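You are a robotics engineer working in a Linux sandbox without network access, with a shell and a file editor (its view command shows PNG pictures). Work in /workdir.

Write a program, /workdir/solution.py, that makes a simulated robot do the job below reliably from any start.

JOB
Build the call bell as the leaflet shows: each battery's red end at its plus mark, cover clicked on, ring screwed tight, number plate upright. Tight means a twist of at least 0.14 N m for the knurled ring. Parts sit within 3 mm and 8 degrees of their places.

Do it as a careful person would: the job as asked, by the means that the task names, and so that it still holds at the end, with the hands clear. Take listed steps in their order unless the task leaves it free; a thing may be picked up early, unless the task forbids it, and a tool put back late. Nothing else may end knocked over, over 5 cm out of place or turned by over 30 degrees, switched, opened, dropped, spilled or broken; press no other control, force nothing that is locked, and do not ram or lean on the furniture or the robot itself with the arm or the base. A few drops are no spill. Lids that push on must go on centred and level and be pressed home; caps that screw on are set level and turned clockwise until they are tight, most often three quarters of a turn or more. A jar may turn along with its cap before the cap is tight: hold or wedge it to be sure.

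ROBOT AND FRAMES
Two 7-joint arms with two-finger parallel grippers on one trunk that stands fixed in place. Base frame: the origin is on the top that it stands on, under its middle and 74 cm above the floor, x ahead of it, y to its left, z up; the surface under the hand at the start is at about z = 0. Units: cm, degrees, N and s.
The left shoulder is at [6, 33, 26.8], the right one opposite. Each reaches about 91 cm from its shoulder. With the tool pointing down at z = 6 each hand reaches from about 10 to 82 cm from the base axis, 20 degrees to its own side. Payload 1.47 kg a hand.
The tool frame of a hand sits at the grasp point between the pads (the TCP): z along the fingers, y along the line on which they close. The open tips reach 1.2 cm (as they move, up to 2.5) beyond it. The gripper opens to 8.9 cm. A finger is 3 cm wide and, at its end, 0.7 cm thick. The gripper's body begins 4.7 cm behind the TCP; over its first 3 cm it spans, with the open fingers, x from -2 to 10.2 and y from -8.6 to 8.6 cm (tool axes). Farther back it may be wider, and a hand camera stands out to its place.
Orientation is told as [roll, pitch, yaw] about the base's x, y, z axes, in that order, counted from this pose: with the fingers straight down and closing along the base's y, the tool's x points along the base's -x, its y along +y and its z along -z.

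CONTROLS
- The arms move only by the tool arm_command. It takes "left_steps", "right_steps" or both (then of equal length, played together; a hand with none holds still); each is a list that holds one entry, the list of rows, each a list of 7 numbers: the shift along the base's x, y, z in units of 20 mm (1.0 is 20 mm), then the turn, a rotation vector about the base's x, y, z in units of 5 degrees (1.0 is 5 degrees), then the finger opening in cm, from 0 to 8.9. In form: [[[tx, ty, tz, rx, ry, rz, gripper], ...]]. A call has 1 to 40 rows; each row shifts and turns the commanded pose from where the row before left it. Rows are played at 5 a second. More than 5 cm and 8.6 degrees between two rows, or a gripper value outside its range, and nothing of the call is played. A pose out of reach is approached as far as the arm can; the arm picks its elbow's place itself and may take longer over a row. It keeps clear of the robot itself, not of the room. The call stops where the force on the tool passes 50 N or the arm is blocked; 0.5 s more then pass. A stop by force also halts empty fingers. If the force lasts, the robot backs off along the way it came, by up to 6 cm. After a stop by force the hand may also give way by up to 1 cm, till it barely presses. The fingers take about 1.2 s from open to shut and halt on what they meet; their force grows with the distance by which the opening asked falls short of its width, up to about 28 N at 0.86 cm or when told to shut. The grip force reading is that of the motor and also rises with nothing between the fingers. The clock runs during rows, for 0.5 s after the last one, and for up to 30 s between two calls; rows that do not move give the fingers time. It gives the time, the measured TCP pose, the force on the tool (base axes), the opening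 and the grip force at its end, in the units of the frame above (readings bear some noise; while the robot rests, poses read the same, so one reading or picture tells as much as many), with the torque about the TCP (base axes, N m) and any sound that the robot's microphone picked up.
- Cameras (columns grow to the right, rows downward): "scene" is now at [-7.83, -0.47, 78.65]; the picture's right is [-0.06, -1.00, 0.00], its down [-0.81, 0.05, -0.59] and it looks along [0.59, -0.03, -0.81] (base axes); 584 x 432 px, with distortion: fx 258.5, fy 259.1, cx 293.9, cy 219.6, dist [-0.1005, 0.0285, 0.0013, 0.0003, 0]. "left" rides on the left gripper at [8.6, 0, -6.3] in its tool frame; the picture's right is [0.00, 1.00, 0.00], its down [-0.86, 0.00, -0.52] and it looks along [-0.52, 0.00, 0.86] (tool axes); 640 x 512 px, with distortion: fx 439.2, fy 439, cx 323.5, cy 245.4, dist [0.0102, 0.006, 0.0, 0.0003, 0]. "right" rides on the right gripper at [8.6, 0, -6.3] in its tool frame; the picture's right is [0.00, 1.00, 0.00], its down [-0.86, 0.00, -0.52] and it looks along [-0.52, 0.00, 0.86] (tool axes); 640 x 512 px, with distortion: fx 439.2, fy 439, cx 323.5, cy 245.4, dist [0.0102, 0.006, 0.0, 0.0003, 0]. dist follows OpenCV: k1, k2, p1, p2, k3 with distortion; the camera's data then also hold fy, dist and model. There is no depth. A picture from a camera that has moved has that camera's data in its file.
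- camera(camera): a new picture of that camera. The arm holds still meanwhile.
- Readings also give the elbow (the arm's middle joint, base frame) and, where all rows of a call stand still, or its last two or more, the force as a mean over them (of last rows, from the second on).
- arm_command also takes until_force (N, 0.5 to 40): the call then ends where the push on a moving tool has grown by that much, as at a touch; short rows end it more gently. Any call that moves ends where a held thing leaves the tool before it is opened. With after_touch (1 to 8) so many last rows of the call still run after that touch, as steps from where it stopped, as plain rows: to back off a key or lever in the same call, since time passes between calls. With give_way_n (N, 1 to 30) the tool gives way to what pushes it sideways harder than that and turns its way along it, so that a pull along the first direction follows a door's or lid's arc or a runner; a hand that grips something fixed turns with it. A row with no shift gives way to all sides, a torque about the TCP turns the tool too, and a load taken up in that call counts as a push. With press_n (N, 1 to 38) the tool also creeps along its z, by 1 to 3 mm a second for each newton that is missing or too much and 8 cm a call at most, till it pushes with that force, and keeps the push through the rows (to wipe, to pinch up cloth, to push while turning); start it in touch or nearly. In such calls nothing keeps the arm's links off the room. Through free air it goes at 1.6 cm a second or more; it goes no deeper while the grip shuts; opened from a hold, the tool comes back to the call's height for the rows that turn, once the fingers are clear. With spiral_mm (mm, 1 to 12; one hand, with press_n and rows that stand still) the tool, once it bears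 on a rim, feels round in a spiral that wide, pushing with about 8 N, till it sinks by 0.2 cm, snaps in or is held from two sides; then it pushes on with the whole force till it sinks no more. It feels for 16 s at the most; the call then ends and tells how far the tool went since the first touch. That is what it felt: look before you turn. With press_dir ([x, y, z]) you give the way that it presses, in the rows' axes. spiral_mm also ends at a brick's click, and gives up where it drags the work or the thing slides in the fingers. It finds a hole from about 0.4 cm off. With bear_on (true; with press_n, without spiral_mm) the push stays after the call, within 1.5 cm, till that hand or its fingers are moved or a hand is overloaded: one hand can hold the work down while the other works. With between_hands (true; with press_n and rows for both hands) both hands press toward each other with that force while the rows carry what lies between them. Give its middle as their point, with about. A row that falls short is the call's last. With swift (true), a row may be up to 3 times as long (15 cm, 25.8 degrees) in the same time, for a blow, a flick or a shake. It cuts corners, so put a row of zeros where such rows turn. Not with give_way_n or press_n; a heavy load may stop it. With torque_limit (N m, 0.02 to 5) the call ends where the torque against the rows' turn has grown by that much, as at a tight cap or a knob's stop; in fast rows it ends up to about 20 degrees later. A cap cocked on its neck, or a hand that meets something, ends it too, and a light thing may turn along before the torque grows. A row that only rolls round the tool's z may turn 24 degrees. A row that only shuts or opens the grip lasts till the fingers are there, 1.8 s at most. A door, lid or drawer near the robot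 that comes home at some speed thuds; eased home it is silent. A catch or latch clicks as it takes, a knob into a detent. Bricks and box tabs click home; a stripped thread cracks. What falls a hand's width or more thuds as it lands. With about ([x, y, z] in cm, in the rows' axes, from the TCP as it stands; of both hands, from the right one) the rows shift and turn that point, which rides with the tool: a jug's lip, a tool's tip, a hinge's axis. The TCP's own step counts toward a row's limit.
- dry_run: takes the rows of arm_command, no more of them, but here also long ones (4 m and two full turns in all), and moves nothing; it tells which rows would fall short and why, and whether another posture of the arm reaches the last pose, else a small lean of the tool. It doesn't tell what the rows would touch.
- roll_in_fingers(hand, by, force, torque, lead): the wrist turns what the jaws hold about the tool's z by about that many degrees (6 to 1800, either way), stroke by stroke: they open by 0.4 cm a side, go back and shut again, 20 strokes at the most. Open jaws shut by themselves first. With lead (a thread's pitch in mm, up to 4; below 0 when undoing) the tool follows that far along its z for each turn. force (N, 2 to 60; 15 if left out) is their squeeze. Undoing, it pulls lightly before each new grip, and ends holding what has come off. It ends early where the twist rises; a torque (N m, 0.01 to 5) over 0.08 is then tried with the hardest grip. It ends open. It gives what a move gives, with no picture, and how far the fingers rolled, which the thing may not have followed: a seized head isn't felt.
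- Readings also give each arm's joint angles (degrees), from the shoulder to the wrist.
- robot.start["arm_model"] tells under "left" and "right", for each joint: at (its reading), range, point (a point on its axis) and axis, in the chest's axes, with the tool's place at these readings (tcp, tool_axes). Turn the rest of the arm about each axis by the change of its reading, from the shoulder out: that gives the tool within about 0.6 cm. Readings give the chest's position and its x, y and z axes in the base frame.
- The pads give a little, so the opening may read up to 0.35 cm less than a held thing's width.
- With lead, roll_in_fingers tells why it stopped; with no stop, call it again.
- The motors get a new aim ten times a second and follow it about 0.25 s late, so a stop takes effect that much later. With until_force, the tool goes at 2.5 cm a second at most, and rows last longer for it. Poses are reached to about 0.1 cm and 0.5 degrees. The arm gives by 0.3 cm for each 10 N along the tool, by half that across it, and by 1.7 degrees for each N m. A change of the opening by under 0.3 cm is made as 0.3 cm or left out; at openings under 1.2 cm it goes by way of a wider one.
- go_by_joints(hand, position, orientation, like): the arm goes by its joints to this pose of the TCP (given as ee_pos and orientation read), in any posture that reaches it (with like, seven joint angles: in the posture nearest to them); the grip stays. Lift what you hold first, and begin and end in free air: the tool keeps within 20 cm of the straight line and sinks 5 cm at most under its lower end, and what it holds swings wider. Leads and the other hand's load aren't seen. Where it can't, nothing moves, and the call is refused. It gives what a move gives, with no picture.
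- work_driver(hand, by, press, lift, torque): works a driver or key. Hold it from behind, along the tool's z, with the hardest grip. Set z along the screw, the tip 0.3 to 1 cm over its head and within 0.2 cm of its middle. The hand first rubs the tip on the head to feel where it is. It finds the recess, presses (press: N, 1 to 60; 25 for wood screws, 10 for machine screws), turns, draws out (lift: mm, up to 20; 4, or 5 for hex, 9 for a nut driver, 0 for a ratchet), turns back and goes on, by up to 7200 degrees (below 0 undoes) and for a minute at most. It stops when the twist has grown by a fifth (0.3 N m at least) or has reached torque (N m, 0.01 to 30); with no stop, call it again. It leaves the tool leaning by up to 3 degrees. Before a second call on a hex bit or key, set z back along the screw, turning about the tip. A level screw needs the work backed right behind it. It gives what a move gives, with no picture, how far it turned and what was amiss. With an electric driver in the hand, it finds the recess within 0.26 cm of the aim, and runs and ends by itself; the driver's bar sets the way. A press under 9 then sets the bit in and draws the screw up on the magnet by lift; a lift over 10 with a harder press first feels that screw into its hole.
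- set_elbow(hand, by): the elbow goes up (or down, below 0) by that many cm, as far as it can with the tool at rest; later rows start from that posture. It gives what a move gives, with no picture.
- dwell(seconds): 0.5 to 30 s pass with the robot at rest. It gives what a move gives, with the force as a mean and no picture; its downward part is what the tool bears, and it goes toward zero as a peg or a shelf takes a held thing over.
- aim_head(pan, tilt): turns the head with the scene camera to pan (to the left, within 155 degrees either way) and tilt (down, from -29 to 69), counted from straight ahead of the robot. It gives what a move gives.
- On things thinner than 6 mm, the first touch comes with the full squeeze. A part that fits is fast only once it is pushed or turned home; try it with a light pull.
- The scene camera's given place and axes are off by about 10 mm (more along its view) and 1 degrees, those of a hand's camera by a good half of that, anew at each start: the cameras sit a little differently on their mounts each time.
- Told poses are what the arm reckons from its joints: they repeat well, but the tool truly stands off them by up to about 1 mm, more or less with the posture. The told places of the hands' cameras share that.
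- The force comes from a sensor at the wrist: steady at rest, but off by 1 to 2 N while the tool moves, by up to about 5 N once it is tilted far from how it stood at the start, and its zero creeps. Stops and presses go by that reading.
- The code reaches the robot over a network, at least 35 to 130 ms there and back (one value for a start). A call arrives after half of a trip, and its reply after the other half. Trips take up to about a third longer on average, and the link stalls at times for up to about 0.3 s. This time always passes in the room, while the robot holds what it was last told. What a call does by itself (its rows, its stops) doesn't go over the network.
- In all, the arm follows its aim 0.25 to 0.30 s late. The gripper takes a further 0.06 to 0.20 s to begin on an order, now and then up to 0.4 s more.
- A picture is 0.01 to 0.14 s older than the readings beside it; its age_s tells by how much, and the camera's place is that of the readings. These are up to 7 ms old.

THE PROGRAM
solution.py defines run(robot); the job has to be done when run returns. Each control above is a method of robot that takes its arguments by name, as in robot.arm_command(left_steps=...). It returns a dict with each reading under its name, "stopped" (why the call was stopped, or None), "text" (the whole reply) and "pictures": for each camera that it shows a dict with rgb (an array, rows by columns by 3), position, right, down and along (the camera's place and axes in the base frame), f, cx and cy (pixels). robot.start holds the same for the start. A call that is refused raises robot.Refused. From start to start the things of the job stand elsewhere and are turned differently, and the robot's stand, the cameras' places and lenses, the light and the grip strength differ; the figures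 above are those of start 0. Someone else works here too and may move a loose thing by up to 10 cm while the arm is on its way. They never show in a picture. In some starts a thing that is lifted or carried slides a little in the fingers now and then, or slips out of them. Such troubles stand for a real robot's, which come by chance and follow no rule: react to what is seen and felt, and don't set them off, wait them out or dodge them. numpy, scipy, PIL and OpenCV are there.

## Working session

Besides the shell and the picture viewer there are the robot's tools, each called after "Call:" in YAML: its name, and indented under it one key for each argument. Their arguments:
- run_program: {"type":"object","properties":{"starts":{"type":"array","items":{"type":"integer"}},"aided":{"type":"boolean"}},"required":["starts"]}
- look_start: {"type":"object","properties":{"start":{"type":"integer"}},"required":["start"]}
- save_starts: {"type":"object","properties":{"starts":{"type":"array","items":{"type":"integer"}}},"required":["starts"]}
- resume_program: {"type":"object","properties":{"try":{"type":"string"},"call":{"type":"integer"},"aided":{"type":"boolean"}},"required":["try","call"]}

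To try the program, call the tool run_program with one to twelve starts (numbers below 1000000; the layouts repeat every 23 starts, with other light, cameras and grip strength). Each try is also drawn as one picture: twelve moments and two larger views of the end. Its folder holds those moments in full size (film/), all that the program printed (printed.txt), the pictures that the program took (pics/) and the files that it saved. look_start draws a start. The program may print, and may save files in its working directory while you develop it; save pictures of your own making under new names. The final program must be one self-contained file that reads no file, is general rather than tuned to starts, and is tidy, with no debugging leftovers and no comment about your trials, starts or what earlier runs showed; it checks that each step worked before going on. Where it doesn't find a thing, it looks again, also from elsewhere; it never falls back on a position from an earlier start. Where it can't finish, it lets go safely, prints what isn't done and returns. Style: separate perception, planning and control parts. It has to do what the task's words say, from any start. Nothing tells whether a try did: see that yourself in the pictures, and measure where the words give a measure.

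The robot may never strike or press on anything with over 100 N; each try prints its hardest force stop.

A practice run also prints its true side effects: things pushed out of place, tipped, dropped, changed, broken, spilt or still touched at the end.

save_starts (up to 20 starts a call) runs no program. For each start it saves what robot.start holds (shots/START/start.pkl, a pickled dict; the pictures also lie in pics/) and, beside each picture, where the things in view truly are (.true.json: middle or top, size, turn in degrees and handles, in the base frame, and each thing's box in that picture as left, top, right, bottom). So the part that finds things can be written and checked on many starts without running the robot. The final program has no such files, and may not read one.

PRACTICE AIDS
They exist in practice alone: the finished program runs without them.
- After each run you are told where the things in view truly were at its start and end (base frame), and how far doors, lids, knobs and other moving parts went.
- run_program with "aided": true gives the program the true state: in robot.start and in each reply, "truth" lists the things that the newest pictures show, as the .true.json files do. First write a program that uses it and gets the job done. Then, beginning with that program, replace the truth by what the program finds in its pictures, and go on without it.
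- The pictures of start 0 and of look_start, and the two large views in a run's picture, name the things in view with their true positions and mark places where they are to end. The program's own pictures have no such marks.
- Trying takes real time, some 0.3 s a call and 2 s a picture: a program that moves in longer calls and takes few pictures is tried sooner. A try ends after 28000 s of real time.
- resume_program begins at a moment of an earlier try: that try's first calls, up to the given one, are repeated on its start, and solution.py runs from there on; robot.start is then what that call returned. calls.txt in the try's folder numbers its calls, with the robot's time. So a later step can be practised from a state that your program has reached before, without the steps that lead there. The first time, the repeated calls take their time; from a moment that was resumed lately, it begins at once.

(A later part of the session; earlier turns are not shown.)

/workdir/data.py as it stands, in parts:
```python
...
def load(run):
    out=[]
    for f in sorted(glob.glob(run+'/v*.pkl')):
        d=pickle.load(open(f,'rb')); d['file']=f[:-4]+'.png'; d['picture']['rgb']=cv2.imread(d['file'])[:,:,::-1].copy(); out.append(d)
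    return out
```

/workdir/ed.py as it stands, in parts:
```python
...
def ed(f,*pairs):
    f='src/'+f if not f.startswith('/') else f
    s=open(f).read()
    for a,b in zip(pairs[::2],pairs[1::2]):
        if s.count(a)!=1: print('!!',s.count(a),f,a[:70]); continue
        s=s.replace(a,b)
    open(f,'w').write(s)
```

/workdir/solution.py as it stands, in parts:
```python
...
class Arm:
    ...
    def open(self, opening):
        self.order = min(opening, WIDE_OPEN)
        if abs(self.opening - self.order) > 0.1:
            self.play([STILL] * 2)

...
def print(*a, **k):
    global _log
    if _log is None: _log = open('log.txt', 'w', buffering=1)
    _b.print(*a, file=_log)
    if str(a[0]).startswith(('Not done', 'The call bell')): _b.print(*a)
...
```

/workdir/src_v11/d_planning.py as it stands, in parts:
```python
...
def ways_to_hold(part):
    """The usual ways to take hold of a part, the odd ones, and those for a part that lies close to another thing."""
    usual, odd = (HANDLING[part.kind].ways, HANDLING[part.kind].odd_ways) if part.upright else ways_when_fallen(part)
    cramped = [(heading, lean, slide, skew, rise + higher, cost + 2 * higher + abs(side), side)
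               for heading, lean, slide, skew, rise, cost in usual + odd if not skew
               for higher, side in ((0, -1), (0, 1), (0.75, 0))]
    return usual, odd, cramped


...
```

```bash
cd /workdir && cp src_v11/*.py src/ && cat > p1.py <<'EOF'
from ed import ed
ed('d_planning.py','cost in usual + odd if not skew','cost in (*usual, *odd) if not skew')
EOF
python p1.py; cp src/*.py src_v11/; ./build.sh; (python sim.py 0 2 4 5 7 > s1.txt 2>&1 &  python sim.py 14 18 9 12 21 > s2.txt 2>&1; wait); cat s1.txt s2.txt | cut -c1-200 | tail -30; ./final.sh; python lint.py; awk 'length>120' solution.py
```

```text
 0 ok st:+++++++++++++ bat:l25 bat:l25 cov:l0 mod:l0 but:l0 rin:l35 pla:l24 legs 92 short  25s
 2 ok st:+++++++++++++ bat:l25 bat:r25F cov:r12 mod:r24 but:r0 rin:r12 pla:r0 legs 116 short [array([ 119.,  -38.,  -84.,   81.,  -39.,  101., -151.])] 27s
 4 ok st:+++++++++++++ bat:l25 bat:l44 cov:l0 mod:l0 but:l0 rin:l0 pla:l0 legs 92 short  27s
 5 ok st:+++++++++++++ bat:r17F bat:r25F cov:r12 mod:r0 but:r0 rin:r0 pla:r0 legs 127 short  29s
 7 ok st:+++++++++++++ bat:l25 bat:l17F cov:l0 mod:l0 but:l24 rin:l0 pla:l0 legs 98 short [array([ -79.,   10.,   90.,   87.,   -9.,  107., -166.])] 27s
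14 ok st:+++++++++++++ bat:l44 bat:l12F aside bat:l17 cov:l12 mod:l12 but:l12 rin:l12 pla:l0 legs 152 short [array([  68.,  -35.,  -77.,  170.,  -64.,   38., -128.]), array([  77.,  -47.,  -82.,  170.
18 ok st:+++++++++++++ bat:l17F bat:l17F cov:l0 mod:l12 but:l12 rin:l12 pla:r12 legs 116 short  37s
 9 ok st:+++++++++++++ bat:l25 bat:l44 cov:l0 mod:l0 but:l0 rin:l12 pla:l0 legs 88 short  31s
12 ok st:+++++++++++++ bat:l44 bat:l17 cov:l0 mod:l0 but:l35 rin:l0 pla:l12 legs 91 short  28s
21 ok st:+++++++++++++ bat:l25 bat:l25 cov:l0 mod:l0 but:l0 rin:l0 pla:l0 legs 89 short  27s
2458 solution.py
unused top ['run']
unused def run
unused local edges {'eye'}
```

Call:
run_program:
  starts: [312,313,314,315,316,317,318,319,320,321,322,323]

```text
start 312: the program ran to its end; ended at 572 s after 339 calls; force stops 0; side effects: none; picture: runs/050_start312/film.png
truly, at the start (base frame, cm): call bell foot middle [50.5, 9.9, 1.4], turned -74.0 degrees; bell battery middle [38.9, 18.9, 1.7], turned 147.0 degrees; bell battery middle [28.7, 13.3, 1.7], turned -125.0 degrees; radio module middle [62.9, 18.9, 1.9], turned -96.0 degrees; bell button middle [62.8, -1.4, 1.6], turned 77.0 degrees; table number plate middle [70.9, 2.7, 4.0], turned -167.0 degrees; battery cover middle [29.8, 3.8, 2.1], turned 37.0 degrees; knurled ring middle [74.9, 11.8, 2.1], turned -58.0 degrees; call bell leaflet middle [54.4, -16.7, 13.3], turned 175.0 degrees; battery board middle [32.0, 11.0, 0.9], turned 175.0 degrees; bell parts board middle [69.2, 10.0, 1.0], turned -167.0 degrees
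truly, at the end (base frame, cm): call bell foot middle [50.4, 9.9, 1.4], turned -74.0 degrees; bell button middle [48.3, 13.1, 3.8], turned 80.0 degrees; table number plate middle [54.2, 11.0, 4.4], turned -73.0 degrees; battery cover middle [50.3, 6.0, 2.5], turned 106.0 degrees; knurled ring middle [48.2, 13.1, 2.6], turned -35.0 degrees
battery: the battery is no longer where it was
The call bell is built.

start 313: the program ran to its end; ended at 616 s after 373 calls; force stops 0; side effects: none; picture: runs/050_start313/film.png
truly, at the start (base frame, cm): call bell foot middle [26.4, 24.9, 1.4], turned 65.0 degrees; bell battery middle [6.7, 20.1, 1.7], turned -137.0 degrees; bell battery middle [2.0, 13.2, 1.7], turned -4.0 degrees; radio module middle [30.6, 40.7, 2.1], turned 177.0 degrees; bell button middle [40.9, 50.3, 1.8], turned -60.0 degrees; table number plate middle [45.8, 32.4, 4.0], turned -141.0 degrees; battery cover middle [14.6, 9.7, 2.1], turned 16.0 degrees; knurled ring middle [41.7, 37.4, 2.1], turned -141.0 degrees; call bell leaflet middle [41.9, 4.9, 13.3], turned -137.0 degrees; bell parts board middle [41.0, 38.2, 1.0], turned -141.0 degrees; red uniform t-shirt middle [68.4, 46.4, 4.0], its own corners (two of the hem, then the upper outer ends) [[61.0, 55.7, 0.6], [69.9, 46.4, 0.2], [53.4, 46.8, 0.9], [68.0, 57.1, 0.1]], the middle of its top edge [73.6, 35.8, 0.5], 13% lying open; battery board middle [8.3, 14.8, 0.9], turned -137.0 degrees
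truly, at the end (base frame, cm): call bell foot middle [26.3, 24.9, 1.4], turned 65.0 degrees; bell button middle [25.9, 21.1, 3.8], turned 18.0 degrees; table number plate middle [22.8, 26.5, 4.4], turned 65.0 degrees; battery cover middle [29.0, 27.8, 2.5], turned 65.0 degrees; knurled ring middle [25.9, 21.1, 2.6], turned 82.0 degrees
The call bell is built.

start 314: the program ran to its end; ended at 612 s after 352 calls; force stops 0; side effects: none; picture: runs/050_start314/film.png
truly, at the start (base frame, cm): call bell foot middle [52.7, 14.3, 1.4], turned 77.0 degrees; bell battery middle [41.3, 9.4, 0.7], turned 126.0 degrees; bell battery middle [24.7, 15.7, 1.7], turned -30.0 degrees; radio module middle [79.0, 15.6, 2.1], turned -130.0 degrees; bell button middle [71.7, 13.9, 1.8], turned -81.0 degrees; table number plate middle [69.8, -0.1, 4.0], turned 177.0 degrees; battery cover middle [33.9, 2.3, 2.1], turned -15.0 degrees; knurled ring middle [64.0, 5.6, 2.1], turned -32.0 degrees; call bell leaflet middle [47.9, -16.9, 13.3], turned 172.0 degrees; battery board middle [30.3, 8.6, 0.9], turned 169.0 degrees; bell parts board middle [70.2, 7.4, 1.0], turned 177.0 degrees
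truly, at the end (base frame, cm): call bell foot middle [52.8, 14.3, 1.4], turned 77.0 degrees; bell button middle [53.1, 10.4, 3.8], turned -130.0 degrees; table number plate middle [49.0, 15.1, 4.4], turned 78.0 degrees; battery cover middle [54.8, 17.6, 2.5], turned -103.0 degrees; knurled ring middle [53.1, 10.4, 2.6], turned -5.0 degrees
plate: the plate slipped out of the fingers
The call bell is built.

start 315: the program ran to its end; ended at 567 s after 342 calls; force stops 0; side effects: none; picture: runs/050_start315/film.png
truly, at the start (base frame, cm): call bell foot middle [46.9, 10.0, 1.4], turned -25.0 degrees; bell battery middle [27.6, 19.8, 1.7], turned -76.0 degrees; bell battery middle [19.2, 20.5, 0.7], turned -75.0 degrees; radio module middle [72.5, 21.1, 2.1], turned -20.0 degrees; bell button middle [75.5, 14.2, 1.4], turned 73.0 degrees; table number plate middle [66.6, 7.5, 4.0], turned -177.0 degrees; battery cover middle [20.9, 5.4, 2.1], turned 1.0 degrees; knurled ring middle [63.8, 13.0, 2.1], turned 103.0 degrees; call bell leaflet middle [46.2, -12.4, 13.3], turned 180.0 degrees; bell parts board middle [66.1, 14.9, 1.0], turned -177.0 degrees; battery board middle [23.1, 10.7, 0.9], turned -168.0 degrees
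truly, at the end (base frame, cm): call bell foot middle [46.9, 10.0, 1.4], turned -25.0 degrees; bell button middle [43.0, 10.4, 3.8], turned 44.0 degrees; table number plate middle [48.6, 13.5, 4.4], turned -25.0 degrees; battery cover middle [49.8, 7.3, 2.5], turned -25.0 degrees; knurled ring middle [43.1, 10.4, 2.6], turned 60.0 degrees
The call bell is built.

start 316: the program ran to its end; ended at 605 s after 384 calls; force stops 0; side effects: none; picture: runs/050_start316/film.png
truly, at the start (base frame, cm): call bell foot middle [52.9, 5.7, 1.4], turned -104.0 degrees; bell battery middle [36.7, 15.4, 1.7], turned -170.0 degrees; bell battery middle [27.7, 14.3, 1.7], turned -107.0 degrees; radio module middle [68.1, 20.4, 1.8], turned 152.0 degrees; bell button middle [74.4, 7.1, 1.8], turned -93.0 degrees; table number plate middle [69.8, 2.6, 4.0], turned 180.0 degrees; battery cover middle [32.1, 3.5, 2.1], turned -116.0 degrees; knurled ring middle [67.5, 7.4, 2.1], turned -96.0 degrees; call bell leaflet middle [44.2, -16.1, 13.3], turned 173.0 degrees; battery board middle [35.1, 10.1, 0.9], turned -170.0 degrees; bell parts board middle [69.9, 10.1, 1.0], turned 180.0 degrees
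truly, at the end (base frame, cm): call bell foot middle [52.9, 5.7, 1.4], turned -104.0 degrees; bell button middle [52.6, 9.6, 3.8], turned -130.0 degrees; table number plate middle [56.8, 4.7, 4.4], turned -104.0 degrees; battery cover middle [50.9, 2.4, 2.5], turned -104.0 degrees; knurled ring middle [52.7, 9.6, 2.6], turned -63.0 degrees
battery: the battery slipped out of the fingers
plate: the left hand met something on its way
plate: the plate slipped out of the fingers
The call bell is built.

start 317: the program ran to its end; ended at 787 s after 439 calls; force stops 0; side effects: none; picture: runs/050_start317/film.png
truly, at the start (base frame, cm): call bell foot middle [28.4, 22.6, 1.4], turned 36.0 degrees; bell battery middle [13.0, 21.6, 0.7], turned 97.0 degrees; bell battery middle [4.7, 9.3, 1.7], turned 171.0 degrees; radio module middle [40.2, 28.8, 2.1], turned -44.0 degrees; bell button middle [55.8, 31.0, 1.8], turned -67.0 degrees; table number plate middle [49.1, 28.3, 4.0], turned -143.0 degrees; battery cover middle [18.6, 0.5, 2.1], turned 60.0 degrees; knurled ring middle [48.5, 38.5, 2.1], turned -110.0 degrees; call bell leaflet middle [48.3, 1.7, 13.3], turned -140.0 degrees; bell parts board middle [44.6, 34.3, 1.0], turned -143.0 degrees; battery board middle [13.1, 7.4, 0.9], turned -141.0 degrees; red uniform t-shirt middle [72.0, 39.9, 4.0], its own corners (two of the hem, then the upper outer ends) [[64.7, 49.3, 0.6], [73.5, 39.9, 0.2], [57.0, 40.5, 0.9], [71.7, 50.6, 0.1]], the middle of its top edge [77.1, 29.2, 0.5], 13% lying open
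truly, at the end (base frame, cm): call bell foot middle [28.5, 22.4, 1.4], turned 35.0 degrees; bell button middle [26.1, 19.4, 3.8], turned 15.0 degrees; table number plate middle [26.3, 25.6, 4.4], turned 35.0 degrees; battery cover middle [32.2, 23.6, 2.5], turned 35.0 degrees; knurled ring middle [26.1, 19.3, 2.6], turned 8.0 degrees
ring: the ring slipped out of the fingers
plate: the plate slipped out of the fingers
plate: the plate slipped out of the fingers
plate: the plate slipped out of the fingers
The call bell is built.

start 318: the program ran to its end; ended at 567 s after 321 calls; force stops 0; side effects: none; picture: runs/050_start318/film.png
truly, at the start (base frame, cm): call bell foot middle [45.7, 8.3, 1.4], turned -152.0 degrees; bell battery middle [29.2, 16.2, 1.7], turned -176.0 degrees; bell battery middle [20.3, 13.1, 1.7], turned 152.0 degrees; radio module middle [74.2, 5.0, 2.1], turned 71.0 degrees; bell button middle [59.6, 8.2, 1.8], turned 169.0 degrees; table number plate middle [66.3, 5.7, 4.0], turned 176.0 degrees; battery cover middle [28.8, 2.4, 2.1], turned -51.0 degrees; knurled ring middle [66.5, 13.2, 2.1], turned -10.0 degrees; call bell leaflet middle [45.4, -13.7, 13.3], turned -175.0 degrees; battery board middle [27.0, 11.0, 0.9], turned -176.0 degrees; bell parts board middle [66.7, 13.2, 1.0], turned 176.0 degrees
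truly, at the end (base frame, cm): call bell foot middle [44.8, 8.5, 1.4], turned -152.0 degrees; bell button middle [47.6, 11.3, 3.8], turned -177.0 degrees; table number plate middle [46.7, 5.0, 4.4], turned -152.0 degrees; battery cover middle [41.0, 7.8, 2.5], turned 28.0 degrees; knurled ring middle [47.5, 11.3, 2.6], turned 16.0 degrees
The call bell is built.

start 319: the program ran to its end; ended at 548 s after 333 calls; force stops 0; side effects: none; picture: runs/050_start319/film.png
truly, at the start (base frame, cm): call bell foot middle [45.5, 15.5, 1.4], turned -167.0 degrees; bell battery middle [33.2, 17.8, 1.7], turned -131.0 degrees; bell battery middle [15.6, 10.3, 0.7], turned 58.0 degrees; radio module middle [72.7, 12.2, 2.1], turned -166.0 degrees; bell button middle [57.4, 19.6, 1.8], turned -109.0 degrees; table number plate middle [66.7, 6.9, 4.0], turned -170.0 degrees; battery cover middle [31.9, 3.9, 2.1], turned -171.0 degrees; knurled ring middle [59.4, 10.9, 2.1], turned -91.0 degrees; call bell leaflet middle [41.3, -12.0, 13.3], turned -179.0 degrees; battery board middle [27.2, 9.2, 0.9], turned -174.0 degrees; bell parts board middle [65.4, 14.3, 1.0], turned -170.0 degrees
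truly, at the end (base frame, cm): call bell foot middle [45.5, 15.4, 1.4], turned -167.0 degrees; bell button middle [48.9, 17.4, 3.8], turned -126.0 degrees; table number plate middle [46.4, 11.6, 4.4], turned -167.0 degrees; battery cover middle [41.7, 15.8, 2.5], turned -167.0 degrees; knurled ring middle [48.9, 17.4, 2.6], turned -103.0 degrees
module: the fingers did not close on it
The call bell is built.

start 320: the simulator could not run this start; take another

start 321: the program ran to its end; ended at 555 s after 328 calls; force stops 0; side effects: none; picture: runs/050_start321/film.png
truly, at the start (base frame, cm): call bell foot middle [52.3, 12.9, 1.4], turned -94.0 degrees; bell battery middle [35.6, 13.4, 1.7], turned 120.0 degrees; bell battery middle [28.9, 16.7, 1.7], turned 176.0 degrees; radio module middle [65.3, 6.8, 1.9], turned 69.0 degrees; bell button middle [76.1, 24.4, 1.8], turned -121.0 degrees; table number plate middle [74.2, 9.3, 4.0], turned -174.0 degrees; battery cover middle [26.0, 6.0, 2.1], turned -77.0 degrees; knurled ring middle [73.6, 15.8, 2.1], turned -174.0 degrees; call bell leaflet middle [61.3, -11.6, 13.3], turned -175.0 degrees; battery board middle [31.0, 11.5, 0.9], turned 176.0 degrees
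truly, at the end (base frame, cm): call bell foot middle [52.1, 12.9, 1.4], turned -95.0 degrees; bell button middle [51.2, 16.7, 3.8], turned -89.0 degrees; table number plate middle [56.0, 12.5, 4.4], turned -95.0 degrees; battery cover middle [50.6, 9.3, 2.5], turned 85.0 degrees; knurled ring middle [51.2, 16.7, 2.6], turned 137.0 degrees
The call bell is built.

start 322: the program ran to its end; ended at 696 s after 403 calls; force stops 0; side effects: none; picture: runs/050_start322/film.png
truly, at the start (base frame, cm): call bell foot middle [55.2, 5.6, 1.4], turned 95.0 degrees; bell battery middle [38.1, 6.1, 1.7], turned -65.0 degrees; bell battery middle [29.3, 11.1, 1.7], turned 174.0 degrees; radio module middle [69.4, 4.3, 2.1], turned -167.0 degrees; bell button middle [65.6, 11.3, 1.8], turned 20.0 degrees; table number plate middle [73.5, -0.6, 4.0], turned -178.0 degrees; battery cover middle [33.6, -0.7, 2.1], turned -89.0 degrees; knurled ring middle [82.7, 3.6, 1.9], turned 12.0 degrees; call bell leaflet middle [54.4, -17.6, 13.3], turned 176.0 degrees; battery board middle [31.3, 5.9, 0.9], turned 174.0 degrees; bell parts board middle [73.3, 6.9, 1.0], turned -178.0 degrees
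truly, at the end (base frame, cm): call bell foot middle [54.5, 5.7, 1.4], turned 93.0 degrees; bell button middle [55.9, 2.1, 3.8], turned 3.0 degrees; table number plate middle [50.7, 5.5, 4.4], turned -87.0 degrees; battery cover middle [55.5, 9.4, 2.5], turned -87.0 degrees; knurled ring middle [55.9, 2.0, 2.6], turned 49.0 degrees
ring: it did not go into its seat
plate: it did not go into its seat
The call bell is built.

start 323: the program ran to its end; ended at 558 s after 321 calls; force stops 0; side effects: none; picture: runs/050_start323/film.png
truly, at the start (base frame, cm): call bell foot middle [53.4, 13.1, 1.4], turned -102.0 degrees; bell battery middle [40.9, 15.9, 1.7], turned -98.0 degrees; bell battery middle [22.0, 8.9, 0.7], turned 8.0 degrees; radio module middle [72.5, 22.4, 1.7], turned -56.0 degrees; bell button middle [71.2, 13.1, 1.8], turned -62.0 degrees; table number plate middle [76.8, 4.9, 4.0], turned -173.0 degrees; battery cover middle [37.7, 4.1, 2.1], turned 46.0 degrees; knurled ring middle [78.4, 11.3, 2.1], turned -81.0 degrees; call bell leaflet middle [55.0, -16.9, 13.3], turned -177.0 degrees; battery board middle [34.1, 8.1, 0.9], turned -180.0 degrees; bell parts board middle [75.8, 12.4, 1.0], turned -173.0 degrees
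truly, at the end (base frame, cm): call bell foot middle [53.4, 13.1, 1.4], turned -102.0 degrees; bell button middle [53.1, 17.0, 3.8], turned -65.0 degrees; table number plate middle [57.3, 12.4, 4.4], turned -101.0 degrees; battery cover middle [51.5, 9.7, 2.5], turned 78.0 degrees; knurled ring middle [53.0, 17.0, 2.6], turned -122.0 degrees
The call bell is built.
```

```bash
cd /workdir && cp solution.py final_v11.py && ls runs/050_start322/film | tr '\n' ' '; cat > chk.py <<'EOF'
import cv2,glob,json,sys,numpy as np
# for each run: the hand picture that best shows both batteries in their bays, one of the empty bays, and the last picture
def crop(f,p,half):
    j=json.load(open(f[:-4]+'.json')); d=np.array(p)-j['position']; z=d@j['along']
    if z<5: return None,99
    u,v=j['cx']+j['f']*(d@j['right'])/z,j['cy']+j['f']*(d@j['down'])/z
    return (u,v),z
def top(f,foot,yaw,z=2.0):
    j=json.load(open(f[:-4]+'.json')); c,s=np.cos(np.radians(yaw)),np.sin(np.radians(yaw))
    X,Y=np.meshgrid(np.linspace(0,7.5,130),np.linspace(2.6,-4.9,130)); P=np.stack([foot[0]+c*X-s*Y,foot[1]+s*X+c*Y,X*0+z],-1)-j['position']
    w=P@j['along']; return cv2.remap(cv2.imread(f),np.float32(j['cx']+j['f']*(P@j['right'])/w),np.float32(j['cy']+j['f']*(P@j['down'])/w),cv2.INTER_LINEAR)
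runs=eval(sys.argv[2]); cols=[]
for n,(x,y,yaw) in runs.items():
    fs=sorted(f for f in glob.glob('runs/%s_start%d/pics/*.png'%(sys.argv[1],n)) if 'scene' not in f)
    near=[f for f in fs if (r:=crop(f,(x,y,2),0))[1]<30 and 100<r[0][0]<540 and 40<r[0][1]<400]
    ims=[top(f,(x,y),yaw) for f in near]
    red=[((i[...,2].astype(int)>1.9*i[...,1])&(i[...,2]>70))[10:120,25:110].sum() for i in ims[:len(ims)//2]]
    last=cv2.resize(cv2.imread(fs[-1])[40:380,150:490],(130,130),interpolation=cv2.INTER_AREA)
    col=np.vstack([ims[0],ims[int(np.argmax(red))],last]); col=(255*(col/255.)**.7).astype(np.uint8); cv2.putText(col,str(n),(2,12),0,.45,(0,255,255)); cols.append(col)
cv2.imwrite('m1.png',np.hstack(cols))
EOF
python chk.py 050 "{312:(50.4,9.9,-74),313:(26.3,24.9,65),314:(52.7,14.3,77),315:(46.9,10,-25),316:(52.9,5.7,-104),317:(28.4,22.6,36),318:(45.7,8.3,-152),319:(45.5,15.5,-167),321:(52.3,12.9,-94),322:(55.2,5.6,95),323:(53.4,13.1,-102)}"
```

```text
00_0s.png 01_18s.png 02_64s.png 03_92s.png 04_117s.png 05_170s.png 06_215s.png 07_297s.png 08_368s.png 09_456s.png 10_632s.png 11_696s.png 
```

View /workdir/m1.png

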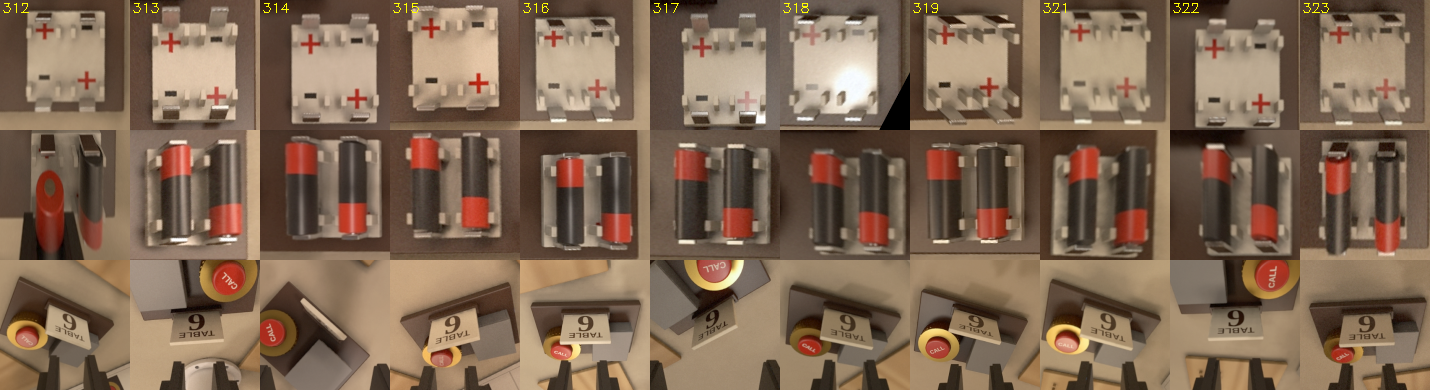

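Call:
run_program:
  starts: [324,325,326,327,328,329,330,331,332,333,334,343]

```text
start 324: the program ran to its end; ended at 650 s after 351 calls; force stops 0; side effects: none; picture: runs/051_start324/film.png
truly, at the start (base frame, cm): call bell foot middle [19.9, 3.1, 1.4], turned -128.0 degrees; bell battery middle [13.6, -8.9, 0.7], turned 132.0 degrees; bell battery middle [17.3, -29.0, 0.7], turned 85.0 degrees; radio module middle [17.0, 22.0, 1.8], turned 7.0 degrees; bell button middle [35.3, 14.5, 1.6], turned -131.0 degrees; table number plate middle [35.0, 23.6, 4.0], turned -95.0 degrees; battery cover middle [27.0, -20.9, 2.1], turned 38.0 degrees; knurled ring middle [25.3, 29.9, 2.1], turned 39.0 degrees; call bell leaflet middle [52.4, 7.5, 13.3], turned -100.0 degrees; bell parts board middle [27.5, 24.3, 1.0], turned -95.0 degrees; battery board middle [26.4, -15.8, 0.9], turned -96.0 degrees; red uniform t-shirt middle [41.0, 48.0, 4.0], its own corners (two of the hem, then the upper outer ends) [[29.2, 49.1, 0.6], [42.1, 49.1, 0.2], [30.3, 37.6, 0.9], [33.1, 55.2, 0.1]], the middle of its top edge [52.3, 44.4, 0.5], 13% lying open
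truly, at the end (base frame, cm): call bell foot middle [19.6, 2.5, 1.4], turned -128.0 degrees; bell button middle [21.0, 6.1, 3.8], turned -99.0 degrees; table number plate middle [22.6, 0.0, 4.4], turned -128.0 degrees; battery cover middle [16.3, 0.3, 2.5], turned 52.0 degrees; knurled ring middle [20.9, 6.1, 2.6], turned 22.0 degrees
battery: the battery slipped out of the fingers
The call bell is built.

start 325: the program ran to its end; ended at 583 s after 342 calls; force stops 0; side effects: none; picture: runs/051_start325/film.png
truly, at the start (base frame, cm): call bell foot middle [49.2, 17.4, 1.4], turned 174.0 degrees; bell battery middle [35.1, 23.2, 1.7], turned -148.0 degrees; bell battery middle [27.6, 18.4, 1.7], turned -175.0 degrees; radio module middle [63.9, 25.8, 2.1], turned -149.0 degrees; bell button middle [78.9, 13.9, 1.8], turned 67.0 degrees; table number plate middle [71.4, 9.9, 4.0], turned -176.0 degrees; battery cover middle [34.5, 10.4, 2.1], turned -64.0 degrees; knurled ring middle [71.0, 16.4, 2.1], turned -176.0 degrees; call bell leaflet middle [52.9, -6.4, 13.3], turned -176.0 degrees; battery board middle [30.5, 13.6, 0.9], turned -175.0 degrees; bell parts board middle [70.9, 17.4, 1.0], turned -176.0 degrees
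truly, at the end (base frame, cm): call bell foot middle [49.0, 17.3, 1.4], turned 175.0 degrees; bell button middle [52.8, 18.2, 3.8], turned 44.0 degrees; table number plate middle [48.7, 13.5, 4.4], turned 175.0 degrees; battery cover middle [45.4, 18.9, 2.5], turned -5.0 degrees; knurled ring middle [52.8, 18.2, 2.6], turned -146.0 degrees
battery: the battery slipped out of the fingers
battery: the battery slipped out of the fingers
plate: the left hand met something on its way
The call bell is built.

start 326: the simulator could not run this start; take another

start 327: the program ran to its end; ended at 642 s after 383 calls; force stops 0; side effects: none; picture: runs/051_start327/film.png
truly, at the start (base frame, cm): call bell foot middle [20.5, -2.7, 1.4], turned 128.0 degrees; bell battery middle [12.5, -23.0, 0.7], turned -149.0 degrees; bell battery middle [16.4, -34.3, 0.7], turned -98.0 degrees; radio module middle [20.9, 17.1, 2.1], turned 23.0 degrees; bell button middle [32.9, 26.4, 1.8], turned 108.0 degrees; table number plate middle [35.5, 17.9, 4.0], turned -92.0 degrees; battery cover middle [30.9, -24.2, 2.1], turned 20.0 degrees; knurled ring middle [29.0, 18.1, 2.1], turned -92.0 degrees; call bell leaflet middle [52.3, -0.2, 13.3], turned -81.0 degrees; battery board middle [26.7, -20.4, 0.9], turned -92.0 degrees; bell parts board middle [28.0, 18.1, 1.0], turned -92.0 degrees
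truly, at the end (base frame, cm): call bell foot middle [20.8, -3.1, 1.4], turned 129.0 degrees; bell button middle [24.0, -5.2, 3.8], turned 178.0 degrees; table number plate middle [17.8, -5.5, 4.4], turned 129.0 degrees; battery cover middle [19.5, 0.6, 2.5], turned 129.0 degrees; knurled ring middle [24.1, -5.2, 2.6], turned -129.0 degrees
battery: the fingers met something on the way down
plate: it did not go into its seat
The call bell is built.

start 328: the program ran to its end; ended at 758 s after 428 calls; force stops 0; side effects: none; picture: runs/051_start328/film.png
truly, at the start (base frame, cm): call bell foot middle [49.0, 10.9, 1.4], turned -174.0 degrees; bell battery middle [36.3, 10.8, 1.7], turned -19.0 degrees; bell battery middle [23.2, 19.3, 0.7], turned 85.0 degrees; radio module middle [74.6, 9.1, 2.1], turned -156.0 degrees; bell button middle [63.6, 19.0, 1.8], turned -109.0 degrees; table number plate middle [73.4, 4.8, 4.0], turned -167.0 degrees; battery cover middle [34.8, 1.3, 2.1], turned -126.0 degrees; knurled ring middle [65.4, 6.1, 2.1], turned 101.0 degrees; call bell leaflet middle [54.7, -15.0, 13.3], turned -173.0 degrees; battery board middle [30.7, 8.0, 0.9], turned -172.0 degrees; bell parts board middle [71.8, 12.1, 1.0], turned -167.0 degrees
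truly, at the end (base frame, cm): call bell foot middle [49.1, 10.8, 1.4], turned -174.0 degrees; bell button middle [52.7, 12.4, 3.8], turned -124.0 degrees; table number plate middle [49.4, 7.0, 4.4], turned -174.0 degrees; battery cover middle [45.3, 11.7, 2.5], turned -174.0 degrees; knurled ring middle [52.6, 12.4, 2.6], turned 70.0 degrees
battery: the battery slipped out of the fingers
battery: the battery slipped out of the fingers
plate: it did not go into its seat
plate: it did not go into its seat
plate: it did not go into its seat
The call bell is built.

start 329: the program ran to its end; ended at 540 s after 323 calls; force stops 0; side effects: none; picture: runs/051_start329/film.png
truly, at the start (base frame, cm): call bell foot middle [49.9, 9.8, 1.4], turned -90.0 degrees; bell battery middle [35.8, 16.5, 1.7], turned -79.0 degrees; bell battery middle [19.1, 26.2, 0.7], turned 132.0 degrees; radio module middle [60.2, 4.6, 1.7], turned 141.0 degrees; bell button middle [79.1, 14.2, 1.4], turned 79.0 degrees; table number plate middle [69.7, 5.9, 4.0], turned -179.0 degrees; battery cover middle [24.8, 4.9, 2.1], turned 25.0 degrees; knurled ring middle [62.2, 13.3, 2.1], turned -104.0 degrees; call bell leaflet middle [47.6, -11.2, 13.3], turned -176.0 degrees; battery board middle [30.5, 10.8, 0.9], turned -180.0 degrees; bell parts board middle [69.5, 13.4, 1.0], turned -179.0 degrees
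truly, at the end (base frame, cm): call bell foot middle [49.9, 9.7, 1.4], turned -90.0 degrees; bell button middle [48.7, 13.3, 3.8], turned 61.0 degrees; table number plate middle [53.8, 9.7, 4.4], turned -90.0 degrees; battery cover middle [48.7, 6.0, 2.5], turned 90.0 degrees; knurled ring middle [48.7, 13.4, 2.6], turned -103.0 degrees
The call bell is built.

start 330: the program ran to its end; ended at 561 s after 328 calls; force stops 0; side effects: none; picture: runs/051_start330/film.png
truly, at the start (base frame, cm): call bell foot middle [50.7, 6.5, 1.4], turned 30.0 degrees; bell battery middle [37.2, 22.9, 0.7], turned -86.0 degrees; bell battery middle [25.8, 15.9, 1.7], turned -118.0 degrees; radio module middle [71.3, 18.7, 2.1], turned 91.0 degrees; bell button middle [78.2, 14.1, 1.8], turned -66.0 degrees; table number plate middle [71.0, 2.4, 4.0], turned 177.0 degrees; battery cover middle [33.4, 3.9, 2.1], turned -76.0 degrees; knurled ring middle [71.3, 8.9, 2.1], turned 177.0 degrees; call bell leaflet middle [51.3, -13.7, 13.3], turned 179.0 degrees; battery board middle [31.7, 11.1, 0.9], turned 179.0 degrees; bell parts board middle [71.3, 9.9, 1.0], turned 177.0 degrees
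truly, at the end (base frame, cm): call bell foot middle [50.9, 6.5, 1.4], turned 29.0 degrees; bell button middle [48.3, 3.7, 3.8], turned -101.0 degrees; table number plate middle [49.0, 9.9, 4.4], turned 29.0 degrees; battery cover middle [54.7, 7.3, 2.5], turned 29.0 degrees; knurled ring middle [48.3, 3.7, 2.6], turned 127.0 degrees
The call bell is built.

start 331: the program ran to its end; ended at 520 s after 316 calls; force stops 0; side effects: none; picture: runs/051_start331/film.png
truly, at the start (base frame, cm): call bell foot middle [46.3, 12.6, 1.4], turned -173.0 degrees; bell battery middle [28.2, 14.1, 1.7], turned 100.0 degrees; bell battery middle [20.0, 15.0, 1.7], turned -87.0 degrees; radio module middle [57.3, 25.9, 2.1], turned -54.0 degrees; bell button middle [63.5, 15.4, 1.8], turned -31.0 degrees; table number plate middle [66.3, 10.0, 4.0], turned -177.0 degrees; battery cover middle [25.1, 3.8, 2.1], turned -117.0 degrees; knurled ring middle [75.0, 14.6, 2.0], turned 90.0 degrees; call bell leaflet middle [45.6, -10.8, 13.3], turned -171.0 degrees; battery board middle [23.5, 12.9, 0.9], turned 180.0 degrees
truly, at the end (base frame, cm): call bell foot middle [45.8, 12.6, 1.4], turned -173.0 degrees; bell button middle [49.3, 14.3, 3.8], turned -13.0 degrees; table number plate middle [46.3, 8.8, 4.4], turned -173.0 degrees; battery cover middle [42.0, 13.4, 2.5], turned -173.0 degrees; knurled ring middle [49.3, 14.3, 2.6], turned 108.0 degrees
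The call bell is built.

start 332: the program ran to its end; ended at 591 s after 340 calls; force stops 0; side effects: none; picture: runs/051_start332/film.png
truly, at the start (base frame, cm): call bell foot middle [45.7, 8.2, 1.4], turned 85.0 degrees; bell battery middle [25.5, 19.6, 1.7], turned 160.0 degrees; bell battery middle [16.0, 18.6, 1.5], turned -174.0 degrees; radio module middle [64.2, 19.7, 2.1], turned -66.0 degrees; bell button middle [71.2, 17.7, 1.8], turned 20.0 degrees; table number plate middle [62.6, 5.6, 4.0], turned 178.0 degrees; battery cover middle [16.4, 4.7, 2.1], turned 132.0 degrees; knurled ring middle [62.9, 12.1, 2.1], turned 178.0 degrees; call bell leaflet middle [35.3, -14.7, 13.3], turned -173.0 degrees; bell parts board middle [63.0, 13.1, 1.0], turned 178.0 degrees; battery board middle [21.6, 9.5, 0.9], turned -165.0 degrees
truly, at the end (base frame, cm): call bell foot middle [45.4, 8.4, 1.4], turned 85.0 degrees; bell button middle [46.1, 4.6, 3.8], turned -40.0 degrees; table number plate middle [41.5, 8.7, 4.4], turned 84.0 degrees; battery cover middle [46.9, 11.9, 2.5], turned 85.0 degrees; knurled ring middle [46.2, 4.6, 2.6], turned 166.0 degrees
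The call bell is built.

start 333: the program ran to its end; ended at 541 s after 321 calls; force stops 0; side effects: none; picture: runs/051_start333/film.png
truly, at the start (base frame, cm): call bell foot middle [48.4, 12.6, 1.4], turned -61.0 degrees; bell battery middle [30.1, 22.7, 0.7], turned -101.0 degrees; bell battery middle [22.0, 14.1, 1.7], turned -50.0 degrees; radio module middle [61.6, 10.8, 2.1], turned 12.0 degrees; bell button middle [71.8, 20.1, 1.5], turned -30.0 degrees; table number plate middle [67.9, 2.4, 4.0], turned 179.0 degrees; battery cover middle [28.2, 1.1, 2.1], turned 83.0 degrees; knurled ring middle [68.1, 8.9, 2.1], turned 179.0 degrees; call bell leaflet middle [54.7, -15.8, 13.3], turned -176.0 degrees; battery board middle [28.6, 10.4, 0.9], turned -178.0 degrees; bell parts board middle [68.1, 9.9, 1.0], turned 179.0 degrees
truly, at the end (base frame, cm): call bell foot middle [48.4, 12.7, 1.4], turned -61.0 degrees; bell button middle [45.6, 15.3, 3.8], turned 99.0 degrees; table number plate middle [51.9, 14.5, 4.4], turned -61.0 degrees; battery cover middle [49.2, 8.8, 2.5], turned 119.0 degrees; knurled ring middle [45.6, 15.3, 2.6], turned -133.0 degrees
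button: the button slipped out of the fingers
The call bell is built.

start 334: the program ran to its end; ended at 611 s after 379 calls; force stops 0; side effects: none; picture: runs/051_start334/film.png
truly, at the start (base frame, cm): call bell foot middle [52.3, 11.1, 1.4], turned 110.0 degrees; bell battery middle [33.0, 15.1, 1.7], turned -145.0 degrees; bell battery middle [26.3, 18.7, 1.7], turned -151.0 degrees; radio module middle [65.7, 12.8, 2.1], turned 19.0 degrees; bell button middle [79.3, -1.2, 1.6], turned 33.0 degrees; table number plate middle [69.9, -4.1, 4.0], turned 174.0 degrees; battery cover middle [35.6, 4.1, 2.1], turned 177.0 degrees; knurled ring middle [64.0, 1.4, 2.1], turned -88.0 degrees; call bell leaflet middle [39.8, -17.4, 13.3], turned 168.0 degrees; battery board middle [30.4, 9.7, 0.9], turned 162.0 degrees
truly, at the end (base frame, cm): call bell foot middle [52.5, 10.5, 1.4], turned 107.0 degrees; bell button middle [54.7, 7.3, 3.8], turned 71.0 degrees; table number plate middle [48.8, 9.3, 4.4], turned 106.0 degrees; battery cover middle [52.6, 14.4, 2.5], turned 107.0 degrees; knurled ring middle [54.7, 7.3, 2.6], turned -97.0 degrees
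plate: the left hand met something on its way
plate: the left arm fell short
The call bell is built.

start 343: the program ran to its end; ended at 665 s after 361 calls; force stops 0; side effects: none; picture: runs/051_start343/film.png
truly, at the start (base frame, cm): call bell foot middle [44.3, 15.3, 1.4], turned -49.0 degrees; bell battery middle [29.9, 18.6, 1.7], turned 24.0 degrees; bell battery middle [18.7, 9.7, 1.5], turned -90.0 degrees; radio module middle [60.0, 20.3, 2.1], turned -52.0 degrees; bell button middle [66.6, 21.9, 1.8], turned -83.0 degrees; table number plate middle [65.3, 4.8, 4.0], turned -170.0 degrees; battery cover middle [31.7, 9.1, 2.1], turned 9.0 degrees; knurled ring middle [71.1, 10.7, 2.1], turned 6.0 degrees; call bell leaflet middle [36.6, -15.6, 13.3], turned -176.0 degrees; bell parts board middle [64.0, 12.2, 1.0], turned -170.0 degrees; battery board middle [26.0, 11.5, 0.9], turned -170.0 degrees
truly, at the end (base frame, cm): call bell foot middle [44.2, 15.3, 1.4], turned -49.0 degrees; bell button middle [40.9, 17.3, 3.8], turned -54.0 degrees; table number plate middle [47.1, 17.9, 4.4], turned -50.0 degrees; battery cover middle [45.7, 11.7, 2.5], turned -50.0 degrees; knurled ring middle [40.9, 17.4, 2.6], turned 88.0 degrees
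button: the fingers did not close on it
The call bell is built.
```

```bash
cd /workdir && python chk.py 051 "{324:(19.9,3.1,-128),325:(49.2,17.4,174),327:(20.5,-2.7,128),328:(49,10.9,-174),329:(49.9,9.8,-90),330:(50.7,6.5,30),331:(46.3,12.6,-173),332:(45.7,8.2,85),333:(48.4,12.6,-61),334:(52.3,11.1,110),343:(44.3,15.3,-49)}"
python - <<'EOF'
import numpy as np,cv2,glob
# foot x y yaw | button | plate, yaw | cover, yaw | ring   (true end poses)
R={312:(50.4,9.9,-74,48.3,13.1,54.2,11.0,-73,50.3,6.0,106,48.2,13.1),313:(26.3,24.9,65,25.9,21.1,22.8,26.5,65,29.0,27.8,65,25.9,21.1),314:(52.8,14.3,77,53.1,10.4,49.0,15.1,78,54.8,17.6,-103,53.1,10.4),315:(46.9,10,-25,43.0,10.4,48.6,13.5,-25,49.8,7.3,-25,43.1,10.4),316:(52.9,5.7,-104,52.6,9.6,56.8,4.7,-104,50.9,2.4,-104,52.7,9.6),317:(28.5,22.4,35,26.1,19.4,26.3,25.6,35,32.2,23.6,35,26.1,19.3),318:(44.8,8.5,-152,47.6,11.3,46.7,5.0,-152,41.0,7.8,28,47.5,11.3),319:(45.5,15.4,-167,48.9,17.4,46.4,11.6,-167,41.7,15.8,-167,48.9,17.4),321:(52.1,12.9,-95,51.2,16.7,56.0,12.5,-95,50.6,9.3,85,51.2,16.7),322:(54.5,5.7,93,55.9,2.1,50.7,5.5,-87,55.5,9.4,-87,55.9,2.0),323:(53.4,13.1,-102,53.1,17.0,57.3,12.4,-101,51.5,9.7,78,53.0,17.0),
324:(19.6,2.5,-128,21.0,6.1,22.6,0.0,-128,16.3,0.3,52,20.9,6.1),325:(49.0,17.3,175,52.8,18.2,48.7,13.5,175,45.4,18.9,-5,52.8,18.2),327:(20.8,-3.1,129,24.0,-5.2,17.8,-5.5,129,19.5,0.6,129,24.1,-5.2),328:(49.1,10.8,-174,52.7,12.4,49.4,7.0,-174,45.3,11.7,-174,52.6,12.4),329:(49.9,9.7,-90,48.7,13.3,53.8,9.7,-90,48.7,6.0,90,48.7,13.4),330:(50.9,6.5,29,48.3,3.7,49.0,9.9,29,54.7,7.3,29,48.3,3.7),331:(45.8,12.6,-173,49.3,14.3,46.3,8.8,-173,42.0,13.4,-173,49.3,14.3),332:(45.4,8.4,85,46.1,4.6,41.5,8.7,84,46.9,11.9,85,46.2,4.6),333:(48.4,12.7,-61,45.6,15.3,51.9,14.5,-61,49.2,8.8,119,45.6,15.3),334:(52.5,10.5,107,54.7,7.3,48.8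,9.3,106,52.6,14.4,107,54.7,7.3),343:(44.2,15.3,-49,40.9,17.3,47.1,17.9,-50,45.7,11.7,-50,40.9,17.4)}
worst=np.zeros(6)
for n,r in R.items():
    c,s=np.cos(np.radians(r[2])),np.sin(np.radians(r[2])); loc=lambda p:np.array([[c,s],[-s,c]])@(np.array(p)-r[:2])
    e=[np.linalg.norm(loc(p)-q) for p,q in((r[3:5],(-3.7,-1.2)),(r[5:7],(0,3.9)),(r[8:10],(3.7,-1.2)),(r[11:13],(-3.7,-1.2)))]+[abs((r[k]-r[2]+90)%180-90) for k in(7,10)]
    worst=np.maximum(worst,e)
print('worst: button, plate, cover, ring (cm), plate, cover (deg)',worst.round(2))
m=cv2.imread('m1.png'); fs=sorted(f for f in glob.glob('runs/050_start314/pics/*.png'))[-2:]
row=np.zeros((200,m.shape[1],3),np.uint8); row[:,:500]=np.hstack([cv2.resize(cv2.imread(f),(250,200),interpolation=cv2.INTER_AREA) for f in fs]); cv2.imwrite('m1.png',np.vstack([m,row]))
EOF
cmp solution.py runs/051_start343/solution.py && echo same file; grep -n "open(['\"]\|pickle\|truth\|DEV\|imwrite" solution.py | head
```

```text
worst: button, plate, cover, ring (cm), plate, cover (deg) [0.17 0.14 0.12 0.1  1.   1.  ]
same file
```

View /workdir/m1.png

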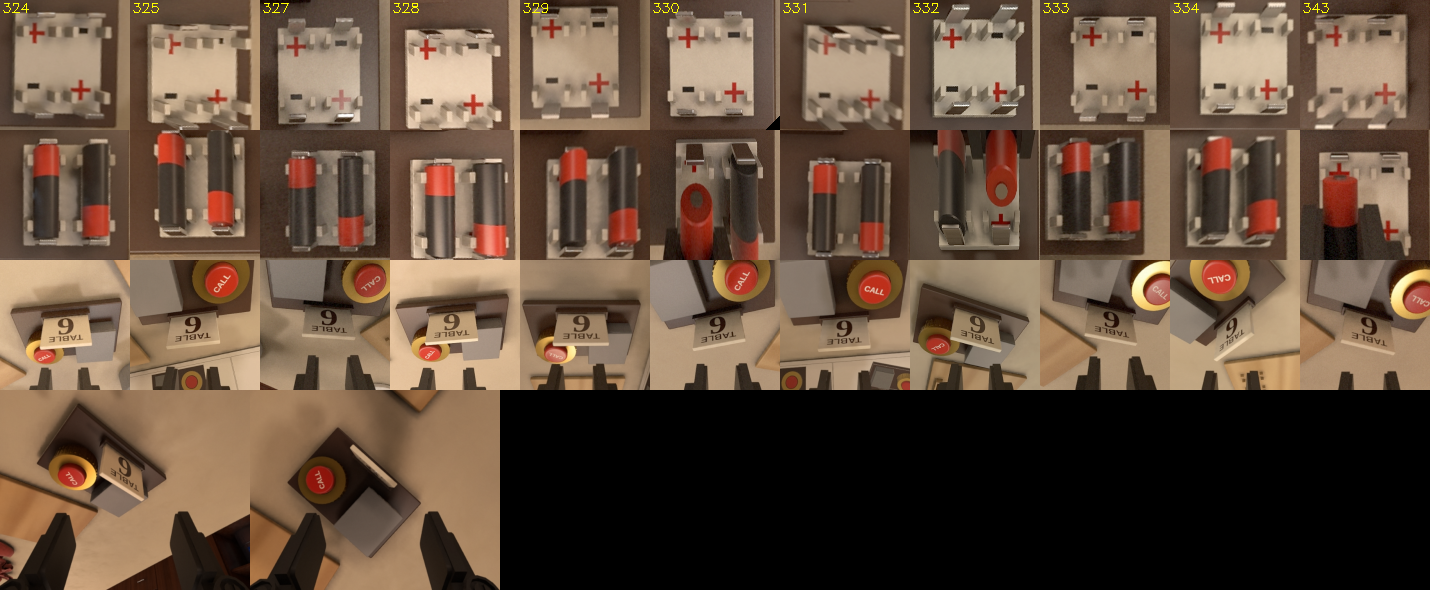

